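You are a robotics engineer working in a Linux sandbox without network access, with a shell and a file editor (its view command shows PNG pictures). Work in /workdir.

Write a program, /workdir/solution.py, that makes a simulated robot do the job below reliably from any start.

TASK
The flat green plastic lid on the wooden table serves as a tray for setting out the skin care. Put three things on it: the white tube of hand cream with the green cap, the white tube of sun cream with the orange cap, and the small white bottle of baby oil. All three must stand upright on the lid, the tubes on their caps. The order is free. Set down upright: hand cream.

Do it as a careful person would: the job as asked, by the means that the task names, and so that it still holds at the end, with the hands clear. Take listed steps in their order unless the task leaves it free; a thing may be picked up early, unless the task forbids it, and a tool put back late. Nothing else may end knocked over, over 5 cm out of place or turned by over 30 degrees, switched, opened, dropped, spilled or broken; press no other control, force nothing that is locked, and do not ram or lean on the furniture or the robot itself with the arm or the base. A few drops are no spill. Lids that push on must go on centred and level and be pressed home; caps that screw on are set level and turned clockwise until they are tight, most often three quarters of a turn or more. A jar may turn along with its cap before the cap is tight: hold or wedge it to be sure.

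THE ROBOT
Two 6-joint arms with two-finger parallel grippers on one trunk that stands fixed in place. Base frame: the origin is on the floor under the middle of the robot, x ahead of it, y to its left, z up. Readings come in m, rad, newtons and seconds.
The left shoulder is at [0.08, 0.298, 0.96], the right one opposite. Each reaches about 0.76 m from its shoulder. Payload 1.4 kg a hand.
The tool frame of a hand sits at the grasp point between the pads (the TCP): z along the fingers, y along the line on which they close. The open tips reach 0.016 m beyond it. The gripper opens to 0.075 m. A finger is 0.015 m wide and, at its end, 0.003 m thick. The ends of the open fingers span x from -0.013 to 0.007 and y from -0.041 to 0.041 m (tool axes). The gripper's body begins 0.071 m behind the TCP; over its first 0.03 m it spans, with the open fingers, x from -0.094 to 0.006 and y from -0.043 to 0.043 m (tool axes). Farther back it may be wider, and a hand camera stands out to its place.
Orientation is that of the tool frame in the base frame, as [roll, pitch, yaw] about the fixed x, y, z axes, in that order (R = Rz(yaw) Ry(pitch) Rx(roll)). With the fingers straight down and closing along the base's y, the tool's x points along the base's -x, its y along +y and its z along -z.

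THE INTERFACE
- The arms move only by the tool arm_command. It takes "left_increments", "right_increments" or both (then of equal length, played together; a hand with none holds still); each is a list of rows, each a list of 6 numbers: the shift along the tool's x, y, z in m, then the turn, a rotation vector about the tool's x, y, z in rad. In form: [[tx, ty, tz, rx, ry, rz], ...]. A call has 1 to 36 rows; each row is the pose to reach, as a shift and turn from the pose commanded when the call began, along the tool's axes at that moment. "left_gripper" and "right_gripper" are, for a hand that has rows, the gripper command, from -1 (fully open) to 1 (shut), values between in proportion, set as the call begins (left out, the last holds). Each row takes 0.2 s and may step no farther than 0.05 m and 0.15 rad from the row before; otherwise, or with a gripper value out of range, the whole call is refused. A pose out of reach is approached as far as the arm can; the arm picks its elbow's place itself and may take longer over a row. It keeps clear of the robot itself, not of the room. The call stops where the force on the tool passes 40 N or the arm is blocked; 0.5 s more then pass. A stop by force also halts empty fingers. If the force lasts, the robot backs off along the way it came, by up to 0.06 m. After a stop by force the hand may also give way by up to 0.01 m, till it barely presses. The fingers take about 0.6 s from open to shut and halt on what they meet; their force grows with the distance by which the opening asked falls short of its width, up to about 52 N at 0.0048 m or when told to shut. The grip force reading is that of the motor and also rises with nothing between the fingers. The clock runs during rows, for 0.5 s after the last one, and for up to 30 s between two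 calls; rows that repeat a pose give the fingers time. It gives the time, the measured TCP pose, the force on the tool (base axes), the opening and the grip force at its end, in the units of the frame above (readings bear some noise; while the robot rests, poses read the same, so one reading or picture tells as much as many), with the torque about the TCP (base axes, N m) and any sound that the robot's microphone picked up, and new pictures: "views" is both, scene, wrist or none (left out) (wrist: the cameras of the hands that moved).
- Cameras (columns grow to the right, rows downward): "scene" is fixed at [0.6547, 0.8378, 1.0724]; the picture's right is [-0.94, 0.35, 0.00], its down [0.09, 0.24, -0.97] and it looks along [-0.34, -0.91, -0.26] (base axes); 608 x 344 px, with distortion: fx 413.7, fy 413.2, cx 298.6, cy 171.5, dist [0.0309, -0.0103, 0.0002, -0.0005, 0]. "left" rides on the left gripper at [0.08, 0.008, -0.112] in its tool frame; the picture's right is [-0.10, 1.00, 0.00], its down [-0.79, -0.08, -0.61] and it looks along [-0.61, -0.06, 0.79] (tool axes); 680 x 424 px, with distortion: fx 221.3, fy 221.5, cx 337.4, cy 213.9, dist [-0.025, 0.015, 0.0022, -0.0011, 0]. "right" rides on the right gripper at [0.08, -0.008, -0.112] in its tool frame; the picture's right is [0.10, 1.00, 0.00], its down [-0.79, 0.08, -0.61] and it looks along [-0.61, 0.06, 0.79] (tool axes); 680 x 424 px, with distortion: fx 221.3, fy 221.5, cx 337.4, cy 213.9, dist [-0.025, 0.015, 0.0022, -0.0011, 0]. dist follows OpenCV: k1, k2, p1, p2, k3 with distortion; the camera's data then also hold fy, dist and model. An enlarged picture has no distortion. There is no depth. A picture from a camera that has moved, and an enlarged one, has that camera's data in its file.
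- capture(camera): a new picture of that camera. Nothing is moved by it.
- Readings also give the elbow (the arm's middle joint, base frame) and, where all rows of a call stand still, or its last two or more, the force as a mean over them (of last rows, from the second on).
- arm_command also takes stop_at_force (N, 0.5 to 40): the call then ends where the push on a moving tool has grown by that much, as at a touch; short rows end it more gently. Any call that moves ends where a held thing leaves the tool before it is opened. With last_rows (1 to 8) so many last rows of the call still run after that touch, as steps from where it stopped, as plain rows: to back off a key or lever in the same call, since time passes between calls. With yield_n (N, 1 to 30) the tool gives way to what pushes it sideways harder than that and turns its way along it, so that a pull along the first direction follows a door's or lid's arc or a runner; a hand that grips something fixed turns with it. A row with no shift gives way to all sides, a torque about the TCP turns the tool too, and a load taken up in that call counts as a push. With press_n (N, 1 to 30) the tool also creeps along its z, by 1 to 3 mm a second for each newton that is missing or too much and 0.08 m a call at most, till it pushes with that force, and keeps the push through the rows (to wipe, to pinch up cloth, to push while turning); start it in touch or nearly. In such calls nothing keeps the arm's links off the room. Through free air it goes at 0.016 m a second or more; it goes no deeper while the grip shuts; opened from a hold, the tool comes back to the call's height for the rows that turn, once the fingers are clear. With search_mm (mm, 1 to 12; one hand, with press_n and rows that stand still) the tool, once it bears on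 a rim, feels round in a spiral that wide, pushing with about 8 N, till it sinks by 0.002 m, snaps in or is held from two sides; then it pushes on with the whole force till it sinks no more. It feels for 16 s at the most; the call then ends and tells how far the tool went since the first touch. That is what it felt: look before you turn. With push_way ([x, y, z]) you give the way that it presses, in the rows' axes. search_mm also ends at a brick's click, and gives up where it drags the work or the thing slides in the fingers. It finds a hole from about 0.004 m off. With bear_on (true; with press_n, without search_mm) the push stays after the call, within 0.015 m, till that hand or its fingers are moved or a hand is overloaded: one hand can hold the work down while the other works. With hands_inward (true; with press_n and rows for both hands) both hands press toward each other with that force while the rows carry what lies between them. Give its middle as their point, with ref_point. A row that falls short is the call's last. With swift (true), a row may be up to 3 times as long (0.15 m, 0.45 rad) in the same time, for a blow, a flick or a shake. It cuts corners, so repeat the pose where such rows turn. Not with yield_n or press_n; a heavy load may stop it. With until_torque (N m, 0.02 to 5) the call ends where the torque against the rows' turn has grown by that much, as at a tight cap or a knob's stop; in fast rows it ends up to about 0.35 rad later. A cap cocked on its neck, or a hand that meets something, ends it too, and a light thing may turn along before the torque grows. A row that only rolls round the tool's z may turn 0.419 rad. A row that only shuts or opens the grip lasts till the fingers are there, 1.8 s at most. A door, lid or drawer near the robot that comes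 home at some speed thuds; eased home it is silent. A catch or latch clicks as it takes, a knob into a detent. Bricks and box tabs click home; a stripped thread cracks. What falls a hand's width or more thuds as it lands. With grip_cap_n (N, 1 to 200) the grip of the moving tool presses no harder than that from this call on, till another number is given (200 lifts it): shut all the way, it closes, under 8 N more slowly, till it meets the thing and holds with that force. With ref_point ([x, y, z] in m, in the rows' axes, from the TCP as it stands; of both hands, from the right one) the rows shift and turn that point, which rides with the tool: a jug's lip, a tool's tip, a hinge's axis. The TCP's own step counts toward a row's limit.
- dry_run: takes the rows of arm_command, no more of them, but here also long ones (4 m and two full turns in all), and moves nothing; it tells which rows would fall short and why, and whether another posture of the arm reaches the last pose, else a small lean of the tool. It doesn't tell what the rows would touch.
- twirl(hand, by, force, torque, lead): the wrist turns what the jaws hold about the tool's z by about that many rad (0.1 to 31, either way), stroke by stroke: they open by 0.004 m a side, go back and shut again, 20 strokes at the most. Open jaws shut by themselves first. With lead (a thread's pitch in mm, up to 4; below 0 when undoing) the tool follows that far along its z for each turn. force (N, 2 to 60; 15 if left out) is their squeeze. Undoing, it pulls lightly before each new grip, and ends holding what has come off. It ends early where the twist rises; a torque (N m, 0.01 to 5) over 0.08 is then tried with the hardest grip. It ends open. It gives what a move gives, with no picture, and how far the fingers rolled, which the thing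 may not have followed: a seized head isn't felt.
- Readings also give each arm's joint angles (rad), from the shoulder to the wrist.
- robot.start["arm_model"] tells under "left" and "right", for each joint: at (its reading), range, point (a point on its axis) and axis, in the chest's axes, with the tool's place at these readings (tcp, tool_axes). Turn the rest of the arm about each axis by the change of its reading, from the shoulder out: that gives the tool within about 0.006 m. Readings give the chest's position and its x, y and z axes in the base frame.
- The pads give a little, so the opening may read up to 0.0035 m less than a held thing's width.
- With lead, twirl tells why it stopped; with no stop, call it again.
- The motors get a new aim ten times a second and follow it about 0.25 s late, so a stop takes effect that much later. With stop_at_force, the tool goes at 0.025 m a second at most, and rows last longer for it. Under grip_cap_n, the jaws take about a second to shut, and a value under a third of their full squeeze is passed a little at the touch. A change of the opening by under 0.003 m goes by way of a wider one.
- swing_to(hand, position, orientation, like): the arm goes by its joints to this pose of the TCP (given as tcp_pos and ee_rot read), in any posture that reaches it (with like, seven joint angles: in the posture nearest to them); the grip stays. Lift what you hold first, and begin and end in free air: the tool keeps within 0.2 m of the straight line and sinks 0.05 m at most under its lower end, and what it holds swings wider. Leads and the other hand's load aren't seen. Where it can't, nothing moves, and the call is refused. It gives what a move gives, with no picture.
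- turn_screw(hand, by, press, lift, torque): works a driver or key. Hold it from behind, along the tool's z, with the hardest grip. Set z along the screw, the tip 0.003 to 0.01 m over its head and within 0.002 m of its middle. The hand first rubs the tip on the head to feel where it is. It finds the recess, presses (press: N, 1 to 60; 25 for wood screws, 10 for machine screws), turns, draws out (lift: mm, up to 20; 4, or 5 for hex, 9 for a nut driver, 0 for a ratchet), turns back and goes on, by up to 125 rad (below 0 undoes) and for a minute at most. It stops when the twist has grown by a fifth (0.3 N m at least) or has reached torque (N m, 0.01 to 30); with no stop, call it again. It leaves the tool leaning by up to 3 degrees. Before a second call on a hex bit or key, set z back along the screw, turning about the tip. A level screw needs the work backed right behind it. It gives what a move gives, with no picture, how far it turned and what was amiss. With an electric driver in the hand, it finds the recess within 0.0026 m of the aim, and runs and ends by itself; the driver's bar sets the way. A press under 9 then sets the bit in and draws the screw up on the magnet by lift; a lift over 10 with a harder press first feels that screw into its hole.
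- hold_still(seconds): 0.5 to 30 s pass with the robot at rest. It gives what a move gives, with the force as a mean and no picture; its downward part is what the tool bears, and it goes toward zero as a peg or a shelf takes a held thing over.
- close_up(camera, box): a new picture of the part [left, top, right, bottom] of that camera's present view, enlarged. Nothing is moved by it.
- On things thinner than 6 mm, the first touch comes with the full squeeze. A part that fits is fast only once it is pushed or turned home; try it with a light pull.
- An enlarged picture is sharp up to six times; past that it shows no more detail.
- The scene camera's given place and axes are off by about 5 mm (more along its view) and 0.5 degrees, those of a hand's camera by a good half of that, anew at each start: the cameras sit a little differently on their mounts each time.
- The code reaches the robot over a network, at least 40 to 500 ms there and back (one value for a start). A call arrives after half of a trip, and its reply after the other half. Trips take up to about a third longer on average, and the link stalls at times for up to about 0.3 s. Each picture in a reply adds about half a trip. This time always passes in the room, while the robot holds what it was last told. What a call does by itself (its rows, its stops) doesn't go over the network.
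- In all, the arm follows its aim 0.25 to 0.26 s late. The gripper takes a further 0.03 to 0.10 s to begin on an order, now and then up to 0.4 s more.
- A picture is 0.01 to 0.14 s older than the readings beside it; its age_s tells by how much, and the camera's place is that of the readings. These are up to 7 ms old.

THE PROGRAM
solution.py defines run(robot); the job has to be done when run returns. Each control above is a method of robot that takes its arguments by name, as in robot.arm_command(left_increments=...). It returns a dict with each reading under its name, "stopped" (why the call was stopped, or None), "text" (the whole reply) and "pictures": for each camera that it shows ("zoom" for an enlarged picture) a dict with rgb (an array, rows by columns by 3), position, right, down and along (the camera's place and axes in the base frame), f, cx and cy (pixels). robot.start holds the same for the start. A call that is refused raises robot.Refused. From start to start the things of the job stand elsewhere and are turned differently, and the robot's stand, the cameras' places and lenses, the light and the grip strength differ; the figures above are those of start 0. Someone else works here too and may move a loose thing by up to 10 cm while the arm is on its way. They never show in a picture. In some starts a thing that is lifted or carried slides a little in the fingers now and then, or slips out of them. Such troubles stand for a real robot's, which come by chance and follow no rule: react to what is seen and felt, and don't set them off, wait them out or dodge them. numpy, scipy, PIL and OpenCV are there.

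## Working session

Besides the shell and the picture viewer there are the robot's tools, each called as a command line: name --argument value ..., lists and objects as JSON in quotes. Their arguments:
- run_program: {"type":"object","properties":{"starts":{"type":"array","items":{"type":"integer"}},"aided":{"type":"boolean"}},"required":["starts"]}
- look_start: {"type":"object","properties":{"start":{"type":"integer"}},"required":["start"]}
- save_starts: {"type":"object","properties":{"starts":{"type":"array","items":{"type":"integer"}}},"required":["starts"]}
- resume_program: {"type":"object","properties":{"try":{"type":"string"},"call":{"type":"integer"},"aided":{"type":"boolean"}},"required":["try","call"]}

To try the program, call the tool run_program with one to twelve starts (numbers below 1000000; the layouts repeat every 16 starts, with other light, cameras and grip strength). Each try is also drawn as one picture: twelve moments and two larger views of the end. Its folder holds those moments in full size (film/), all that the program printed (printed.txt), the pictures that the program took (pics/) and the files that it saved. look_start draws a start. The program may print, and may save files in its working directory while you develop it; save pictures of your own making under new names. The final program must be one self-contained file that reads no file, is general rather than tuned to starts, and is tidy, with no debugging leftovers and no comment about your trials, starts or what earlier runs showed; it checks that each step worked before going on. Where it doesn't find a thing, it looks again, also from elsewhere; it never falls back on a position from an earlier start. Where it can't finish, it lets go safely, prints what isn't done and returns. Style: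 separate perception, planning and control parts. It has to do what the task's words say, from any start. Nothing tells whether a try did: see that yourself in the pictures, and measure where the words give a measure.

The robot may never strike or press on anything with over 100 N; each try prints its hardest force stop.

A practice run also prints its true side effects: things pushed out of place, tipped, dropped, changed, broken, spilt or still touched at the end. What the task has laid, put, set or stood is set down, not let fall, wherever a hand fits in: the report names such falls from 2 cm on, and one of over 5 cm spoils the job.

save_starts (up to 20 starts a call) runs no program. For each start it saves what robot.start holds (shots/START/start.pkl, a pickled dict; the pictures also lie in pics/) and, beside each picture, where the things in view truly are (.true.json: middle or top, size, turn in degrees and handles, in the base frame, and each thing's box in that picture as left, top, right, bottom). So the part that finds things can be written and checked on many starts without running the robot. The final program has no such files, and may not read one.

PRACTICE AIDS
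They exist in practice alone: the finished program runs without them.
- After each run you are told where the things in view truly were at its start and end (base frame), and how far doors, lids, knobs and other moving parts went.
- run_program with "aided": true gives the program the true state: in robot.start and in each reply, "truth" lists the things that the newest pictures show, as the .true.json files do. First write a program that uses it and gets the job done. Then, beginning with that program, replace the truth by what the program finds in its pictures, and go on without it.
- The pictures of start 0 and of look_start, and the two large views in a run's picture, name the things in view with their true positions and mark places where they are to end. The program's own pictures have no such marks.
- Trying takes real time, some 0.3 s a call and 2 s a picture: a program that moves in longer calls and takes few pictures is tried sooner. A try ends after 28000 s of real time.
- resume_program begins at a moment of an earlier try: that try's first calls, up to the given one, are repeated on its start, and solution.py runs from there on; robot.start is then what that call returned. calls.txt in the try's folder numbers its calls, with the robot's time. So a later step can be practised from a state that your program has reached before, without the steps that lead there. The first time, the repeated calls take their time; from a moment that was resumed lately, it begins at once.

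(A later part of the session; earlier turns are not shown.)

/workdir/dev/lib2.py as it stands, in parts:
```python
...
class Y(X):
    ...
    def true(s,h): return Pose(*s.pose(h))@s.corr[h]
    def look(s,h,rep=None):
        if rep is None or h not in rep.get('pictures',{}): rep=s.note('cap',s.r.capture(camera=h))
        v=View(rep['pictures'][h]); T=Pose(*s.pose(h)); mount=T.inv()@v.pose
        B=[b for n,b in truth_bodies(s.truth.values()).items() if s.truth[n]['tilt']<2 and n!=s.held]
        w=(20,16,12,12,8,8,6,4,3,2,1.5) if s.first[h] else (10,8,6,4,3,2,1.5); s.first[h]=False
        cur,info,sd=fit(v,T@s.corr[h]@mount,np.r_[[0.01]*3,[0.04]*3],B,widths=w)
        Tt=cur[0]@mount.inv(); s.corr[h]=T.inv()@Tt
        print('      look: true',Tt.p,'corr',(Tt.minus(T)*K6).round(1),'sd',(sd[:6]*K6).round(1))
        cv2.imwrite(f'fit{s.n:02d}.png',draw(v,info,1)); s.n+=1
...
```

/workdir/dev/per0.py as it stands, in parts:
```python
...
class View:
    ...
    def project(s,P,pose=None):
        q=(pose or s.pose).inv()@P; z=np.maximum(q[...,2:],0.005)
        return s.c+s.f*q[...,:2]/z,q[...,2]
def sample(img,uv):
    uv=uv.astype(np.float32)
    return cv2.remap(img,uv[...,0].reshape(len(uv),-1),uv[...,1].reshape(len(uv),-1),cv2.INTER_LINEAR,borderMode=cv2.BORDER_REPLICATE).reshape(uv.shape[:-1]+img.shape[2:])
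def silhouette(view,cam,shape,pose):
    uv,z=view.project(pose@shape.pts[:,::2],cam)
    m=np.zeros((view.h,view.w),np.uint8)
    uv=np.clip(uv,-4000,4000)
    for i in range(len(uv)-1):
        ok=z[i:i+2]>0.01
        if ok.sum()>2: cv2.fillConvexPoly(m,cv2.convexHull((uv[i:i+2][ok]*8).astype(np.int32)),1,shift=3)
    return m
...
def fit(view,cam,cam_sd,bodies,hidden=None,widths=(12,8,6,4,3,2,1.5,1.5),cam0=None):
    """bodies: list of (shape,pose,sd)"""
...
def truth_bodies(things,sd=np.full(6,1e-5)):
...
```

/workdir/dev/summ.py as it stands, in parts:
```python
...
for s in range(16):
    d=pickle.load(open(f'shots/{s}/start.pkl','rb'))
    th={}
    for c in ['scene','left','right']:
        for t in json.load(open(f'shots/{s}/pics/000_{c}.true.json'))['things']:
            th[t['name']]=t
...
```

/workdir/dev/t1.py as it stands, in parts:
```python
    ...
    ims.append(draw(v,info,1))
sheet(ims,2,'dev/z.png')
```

run_program --starts '[0]' --aided true

```text
start 0: the program ran to its end; ended at 201 s after 80 calls; force stops 0; side effects: none; picture: runs/005_start0/film.png
truly, at the start (base frame, m): hand cream tube middle [0.489, -0.029, 0.822], turned -13.0 degrees; green box lid middle [0.6, 0.228, 0.759], turned -90.0 degrees; sun cream tube middle [0.358, 0.105, 0.822], turned 57.0 degrees; baby oil bottle middle [0.346, 0.356, 0.818], turned -167.0 degrees; lid middle [0.346, 0.356, 0.879], turned -167.0 degrees; clamp light button middle [0.253, 0.573, 0.846], slid to -0.0 (shut 0.0, open 0.003)
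truly, at the end (base frame, m): hand cream tube middle [0.478, -0.042, 0.822], turned -58.0 degrees; green box lid middle [0.6, 0.228, 0.759], turned -90.0 degrees; sun cream tube middle [0.358, 0.105, 0.822], turned 57.0 degrees; baby oil bottle middle [0.345, 0.355, 0.818], turned -166.0 degrees; lid middle [0.345, 0.355, 0.879], turned -166.0 degrees; clamp light button middle [0.253, 0.573, 0.846], slid to -0.0 (shut 0.0, open 0.003)
truly, parts that move: clamp light button slides from 0 (shut) to 3 (open) mm: -0 at the start, -0 to -0 on the way, -0 at the end
.075 0.0 None
     hand cream tube [0.478, -0.042, 0.822] -58.0 0 [0.752, 0.892]
up left t 172.2 cmd [ 0.4656 -0.0325  0.9597] err [-0.5038  0.0103 -9.5648] rot [0.6 0.8 0.3] F [-1.5, -0.4, -3.2] gap 0.075 0.1 None
up left t 174.9 cmd [0.36 0.2  1.  ] err [ 2.4 -2.3  1.2] rot [-0.3 -0.3 -0.8] F [3.7, -2.2, 1.5] gap 0.075 0.2 None
===== baby oil bottle skew 3.0 height 0.085 cap 20
     baby oil bottle [0.346, 0.356, 0.818] -167.0 0 [0.752, 0.885]
pre left t 176.4 cmd [0.3394 0.3464 0.9407] err [-0.6338  0.633   0.5054] rot [0.1 0.4 0. ] F [1.9, -0.9, 1.3] gap 0.075 0.1 None
      look: true [0.3314 0.3459 0.9356] corr [-7.4 -1.1 -5.6 -2.2  3.2  2.1] sd [0.6 0.8 0.9 0.1 0.1 0.1]
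      left over [ 5.1 -6.6 -1.4  1.7 -1.3  0.3]
pre2 left t 178.1 cmd [0.3443 0.3549 0.8719] err [0.9    0.3454 3.2356] rot [ 0.1 -0.3  0.4] F [-0.5, -0.5, 2.9] gap 0.075 0.0 None
      look: true [0.338  0.3529 0.8698] corr [-7.2 -2.3 -5.3 -2.5  3.1  1.8] sd [0.6 0.5 0.7 0.1 0.1 0.1]
      left over [ 1.8 -1.4  2.8 -0.4 -0.9  0.2]
at left t 180.1 cmd [0.3524 0.3579 0.839 ] err [ 0.5088 -0.0018  3.1097] rot [ 0.  -0.4  0.1] F [0.3, -0.2, 2.3] gap 0.075 0.1 None
at left t 180.9 cmd [0.3528 0.3582 0.8391] err [-0.3824 -0.249   1.6838] rot [-0.  -0.4 -0.1] F [-1.2, -0.2, 0.5] gap 0.075 0.0 None
close left t 183.8 cmd [0.3528 0.3582 0.8391] err [-1.3824  0.051  -0.1162] rot [-0.   0.  -0.1] F [-1.9, -0.5, -0.4] gap 0.0473 19.5 None
     baby oil bottle [0.346, 0.353, 0.819] -166.0 1 [0.752, 0.886]
lift left t 187.8 cmd [0.3528 0.3582 0.8891] err [-6.9824 -1.149  -9.0162] rot [-0.4  2.  -0. ] F [-0.3, -0.6, -4.5] gap 0.0473 19.1 None
     baby oil bottle [0.34, 0.352, 0.86] -166.0 2 [0.792, 0.928]
carry left t 189.0 cmd [0.4028 0.3582 0.8891] err [-6.6824 -1.249  -5.4162] rot [-0.3  1.2 -0.3] F [-5.0, 0.8, -2.7] gap 0.0473 19.2 None
carry left t 195.2 cmd [0.3528 0.3582 0.8891] err [-2.9824 -1.049  -5.2162] rot [-0.1  1.4  0.2] F [3.9, -0.9, -1.0] gap 0.0473 19.0 None
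     baby oil bottle [0.344, 0.352, 0.863] -166.0 2 [0.796, 0.931]
down left t 198.1 cmd [0.3528 0.3582 0.8361] err [-0.8824  0.551   2.4838] rot [0.1 0.2 0.3] F [2.9, -0.4, 2.2] gap 0.0473 18.7 None
open left t 199.6 cmd [0.3528 0.3582 0.8361] err [0.7176 0.851  2.4838] rot [ 0.2 -0.2  0.2] F [-0.5, 0.2, 3.1] gap 0.0749 0.1 None
     baby oil bottle [0.345, 0.355, 0.818] -166.0 0 [0.752, 0.885]
up left t 201.1 cmd [0.3331 0.3548 0.9491] err [-1.2863  0.224  -5.1162] rot [0.1 0.5 0.3] F [-1.5, 0.0, -4.2] gap 0.0749 0.1 None
```

```bash
cd /workdir; grep -E "=====|^close|^lift|^open|cream tube \[" runs/005_start0/printed.txt | sed -E 's/left t [0-9.]+ cmd \[[^]]*\] err//; s/rot.*gap/gap/; s/hand cream tube//' | cut -c1-120 | paste -sd' ' | sed 's/=====/\n\n/g' | tr -s ' '
```

```text
 skew 20.0 height 0.093 cap 20 [0.489, -0.029, 0.822] -13.0 0 [0.752, 0.892] close [1.4673 0.1592 4.4226] gap 0.0235 18.0 None [0.487, -0.035, 0.822] -23.0 0 [0.752, 0.892] lift [ -2.9327 4.1592 -15.4774] gap 0.0235 17.7 None [0.481, -0.03, 0.852] -23.0 2 [0.78, 0.923] [0.482, -0.032, 0.856] -23.0 2 [0.785, 0.927] open [1.8673 0.0592 6.7226] gap 0.0751 0.2 None [0.486, -0.036, 0.822] -23.0 0 [0.752, 0.892] 

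 skew 35.0 height 0.093 cap 20 [0.486, -0.036, 0.822] -23.0 0 [0.752, 0.892] close [1.3047 1.4188 2.7481] gap 0.0242 18.1 None [0.483, -0.037, 0.822] -50.0 0 [0.752, 0.892] lift [ -2.5953 5.3188 -16.1519] gap 0.0242 18.5 None [0.477, -0.034, 0.853] -50.0 2 [0.781, 0.924] [0.477, -0.036, 0.857] -50.0 3 [0.786, 0.929] open [1.1047 0.3188 6.0481] gap 0.0753 0.1 None [0.48, -0.039, 0.822] -50.0 0 [0.752, 0.892] 

 skew -50.0 height 0.093 cap 20 [0.48, -0.039, 0.822] -50.0 0 [0.752, 0.892] close [ 2.6331 -2.7808 7.2545] gap 0.0257 18.7 None [0.478, -0.041, 0.822] -15.0 1 [0.752, 0.893] lift [ -3.1669 4.0192 -15.3455] gap 0.0256 18.8 None [0.471, -0.034, 0.849] -14.0 4 [0.777, 0.922] [0.472, -0.034, 0.853] -13.0 5 [0.781, 0.926] open [ 2.1331 -1.5808 9.3545] gap 0.0749 0.0 None [0.479, -0.032, 0.823] -20.0 2 [0.752, 0.894] 

 skew 65.0 height 0.093 cap 20 [0.479, -0.035, 0.822] -20.0 0 [0.752, 0.892] close [-0.2952 -0.0684 2.9728] gap 0.0 7.6 None [0.48, -0.037, 0.822] -19.0 0 [0.752, 0.892] lift [ -1.7952 1.0316 -10.5272] gap 0.0 7.6 None [0.48, -0.037, 0.822] -19.0 0 [0.752, 0.892] [0.48, -0.037, 0.822] -19.0 0 [0.752, 0.892] open [ 2.3048 -0.4684 7.7728] gap 0.0751 0.0 None [0.48, -0.037, 0.822] -19.0 0 [0.752, 0.892] 

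 skew 75.0 height 0.093 cap 20 [0.48, -0.037, 0.822] -19.0 0 [0.752, 0.892] close [0.9478 0.5365 3.6338] gap 0.0001 9.1 None [0.48, -0.037, 0.822] -19.0 0 [0.752, 0.892] lift [ -1.6522 1.9365 -10.0662] gap 0.0001 8.3 None [0.48, -0.037, 0.822] -19.0 0 [0.752, 0.892] [0.48, -0.037, 0.822] -19.0 0 [0.752, 0.892] open [ 0.3478 -0.3635 4.2338] gap 0.0746 0.0 None [0.48, -0.037, 0.822] -19.0 0 [0.752, 0.892] 

 skew 45.0 height 0.093 cap 40 [0.48, -0.037, 0.822] -19.0 0 [0.752, 0.892] close [0.3287 1.2862 2.9352] gap 0.0234 36.0 None [0.479, -0.041, 0.822] -58.0 0 [0.752, 0.892] lift [ -4.1713 4.4862 -15.5648] gap 0.0234 35.4 None [0.473, -0.037, 0.852] -58.0 2 [0.781, 0.924] [0.475, -0.04, 0.858] -58.0 2 [0.786, 0.929] open [ 1.1287 -0.2138 6.3352] gap 0.075 0.0 None [0.478, -0.042, 0.822] -58.0 0 [0.752, 0.892] 

 baby oil bottle skew 3.0 height 0.085 cap 20 close [-1.3824 0.051 -0.1162] gap 0.0473 19.5 None lift [-6.9824 -1.149 -9.0162] gap 0.0473 19.1 None open [0.7176 0.851 2.4838] gap 0.0749 0.1 None
```

save_starts --starts '[16,17,18,19,20,21,22,23,24,25,26,27,28,29,30,31,32,33,34,35]'

```text
shots/16: start.pkl, pics/000_scene.true.json, pics/000_right.true.json, pics/000_left.true.json
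shots/17: start.pkl, pics/000_scene.true.json, pics/000_right.true.json, pics/000_left.true.json
shots/18: start.pkl, pics/000_scene.true.json, pics/000_right.true.json, pics/000_left.true.json
shots/19: start.pkl, pics/000_scene.true.json, pics/000_right.true.json, pics/000_left.true.json
shots/20: start.pkl, pics/000_scene.true.json, pics/000_right.true.json, pics/000_left.true.json
shots/21: start.pkl, pics/000_scene.true.json, pics/000_right.true.json, pics/000_left.true.json
shots/22: start.pkl, pics/000_scene.true.json, pics/000_right.true.json, pics/000_left.true.json
shots/23: start.pkl, pics/000_scene.true.json, pics/000_right.true.json, pics/000_left.true.json
shots/24: start.pkl, pics/000_scene.true.json, pics/000_right.true.json, pics/000_left.true.json
shots/25: start.pkl, pics/000_scene.true.json, pics/000_right.true.json, pics/000_left.true.json
shots/26: start.pkl, pics/000_scene.true.json, pics/000_right.true.json, pics/000_left.true.json
shots/27: start.pkl, pics/000_scene.true.json, pics/000_right.true.json, pics/000_left.true.json
shots/28: start.pkl, pics/000_scene.true.json, pics/000_right.true.json, pics/000_left.true.json
shots/29: start.pkl, pics/000_scene.true.json, pics/000_right.true.json, pics/000_left.true.json
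shots/30: start.pkl, pics/000_scene.true.json, pics/000_right.true.json, pics/000_left.true.json
shots/31: start.pkl, pics/000_scene.true.json, pics/000_right.true.json, pics/000_left.true.json
shots/32: start.pkl, pics/000_scene.true.json, pics/000_right.true.json, pics/000_left.true.json
shots/33: start.pkl, pics/000_scene.true.json, pics/000_right.true.json, pics/000_left.true.json
shots/34: start.pkl, pics/000_scene.true.json, pics/000_right.true.json, pics/000_left.true.json
shots/35: start.pkl, pics/000_scene.true.json, pics/000_right.true.json, pics/000_left.true.json
```

```bash
cd /workdir
cat > dev/col.py <<'E'
import sys; sys.path.insert(0,'dev')
from per0 import *
import pickle,json
S={k:[] for k in ['tray','wood','green','orange','teal','white']}
for s in range(36):
    d=pickle.load(open(f'shots/{s}/start.pkl','rb')); th={}
    for c in ['scene','left','right']:
        for t in json.load(open(f'shots/{s}/pics/000_{c}.true.json'))['things']: th[t['name']]=t
    B=truth_bodies(th.values())
    for c in ['scene','left']:
        v=View(d['pictures'][c])
        cur,info,sd=fit(v,v.pose,np.r_[[0.01]*3,[0.06 if c=='left' else 0.01]*3],list(B.values()),widths=(20,14,10,8,6,4,3,2) if c=='left' else (6,4,3,2))
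        cam=cur[0]; g=cv2.GaussianBlur(v.rgb.astype(np.float32),(0,0),0.7)
        masks={n:silhouette(v,cam,b[0],b[1]) for n,b in B.items()}
        hid=np.zeros((v.h,v.w),np.uint8)
        if c=='left':
            cv2.fillPoly(hid,[np.array([[278,180],[292,200],[292,305],[325,305],[325,280],[385,280],[380,172],[405,172],[520,290],[450,424],[220,424],[170,300]])],1)
        def get(P,ex):
            uv,z=v.project(P,cam); h=hid.copy()
            for n,m in masks.items():
                if n not in ex: h|=cv2.dilate(m,np.ones((5,5)))
            ok=(uv[:,0]>0)&(uv[:,0]<v.w-1)&(uv[:,1]>0)&(uv[:,1]<v.h-1)&(sample(h*255,uv)<1)
            return sample(g,uv)[ok]
        T=B['green box lid'][1]; rng=np.random.default_rng(0)
        S['tray'].append((s,c,get(T@(rng.uniform(-1,1,(60,3))*[0.11,0.15,0]+[0,0,0.013]),['green box lid'])))
        S['wood'].append((s,c,get(T@(rng.uniform(-1,1,(60,3))*[0.06,0.2,0]+[-0.2,0,0]),[])))
        for n,k,zs,r in [('hand cream tube','green',(0.004,0.02),0.0192),('sun cream tube','orange',(0.004,0.018),0.0192),('baby oil bottle','teal',(0.015,0.021),0.024),('baby oil bottle','white',(0.078,0.09),0.024)]:
            p=B[n][1].p; a=np.arctan2(*(cam.p-p)[1::-1])+rng.uniform(-0.9,0.9,40)
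            S[k].append((s,c,get(p+np.c_[r*np.cos(a),r*np.sin(a),rng.uniform(*zs,40)],[n,'green box lid'])))
pickle.dump(S,open('dev/col.pkl','wb'))
im=np.full((900,1100,3),255,np.uint8)
C={'tray':(0,200,150),'wood':(40,90,140),'green':(0,110,0),'orange':(0,140,255),'teal':(200,160,0),'white':(150,150,150)}
def px(u,v): return int(650+u*330),int(200-v*330)
for t in np.arange(-2,1.6,0.25):
    cv2.line(im,px(t,-3),px(t,3),(230,230,230));cv2.line(im,px(-3,t),px(3,t),(230,230,230)); cv2.putText(im,str(t),(px(t,0)[0],890),0,0.4,(0,0,0));cv2.putText(im,str(t),(0,px(0,t)[1]),0,0.4,(0,0,0))
for k,L in S.items():
    for s,c,a in L:
        l=np.log(a+10)
        for u,v in zip(l[:,0]-l[:,1],l[:,2]-l[:,1]): cv2.circle(im,px(u,v),1,C[k],-1)
cv2.imwrite('dev/z.png',im)
E
time python3 dev/col.py
```

```text
real	0m18.420s
user	0m17.983s
sys	0m0.471s
```

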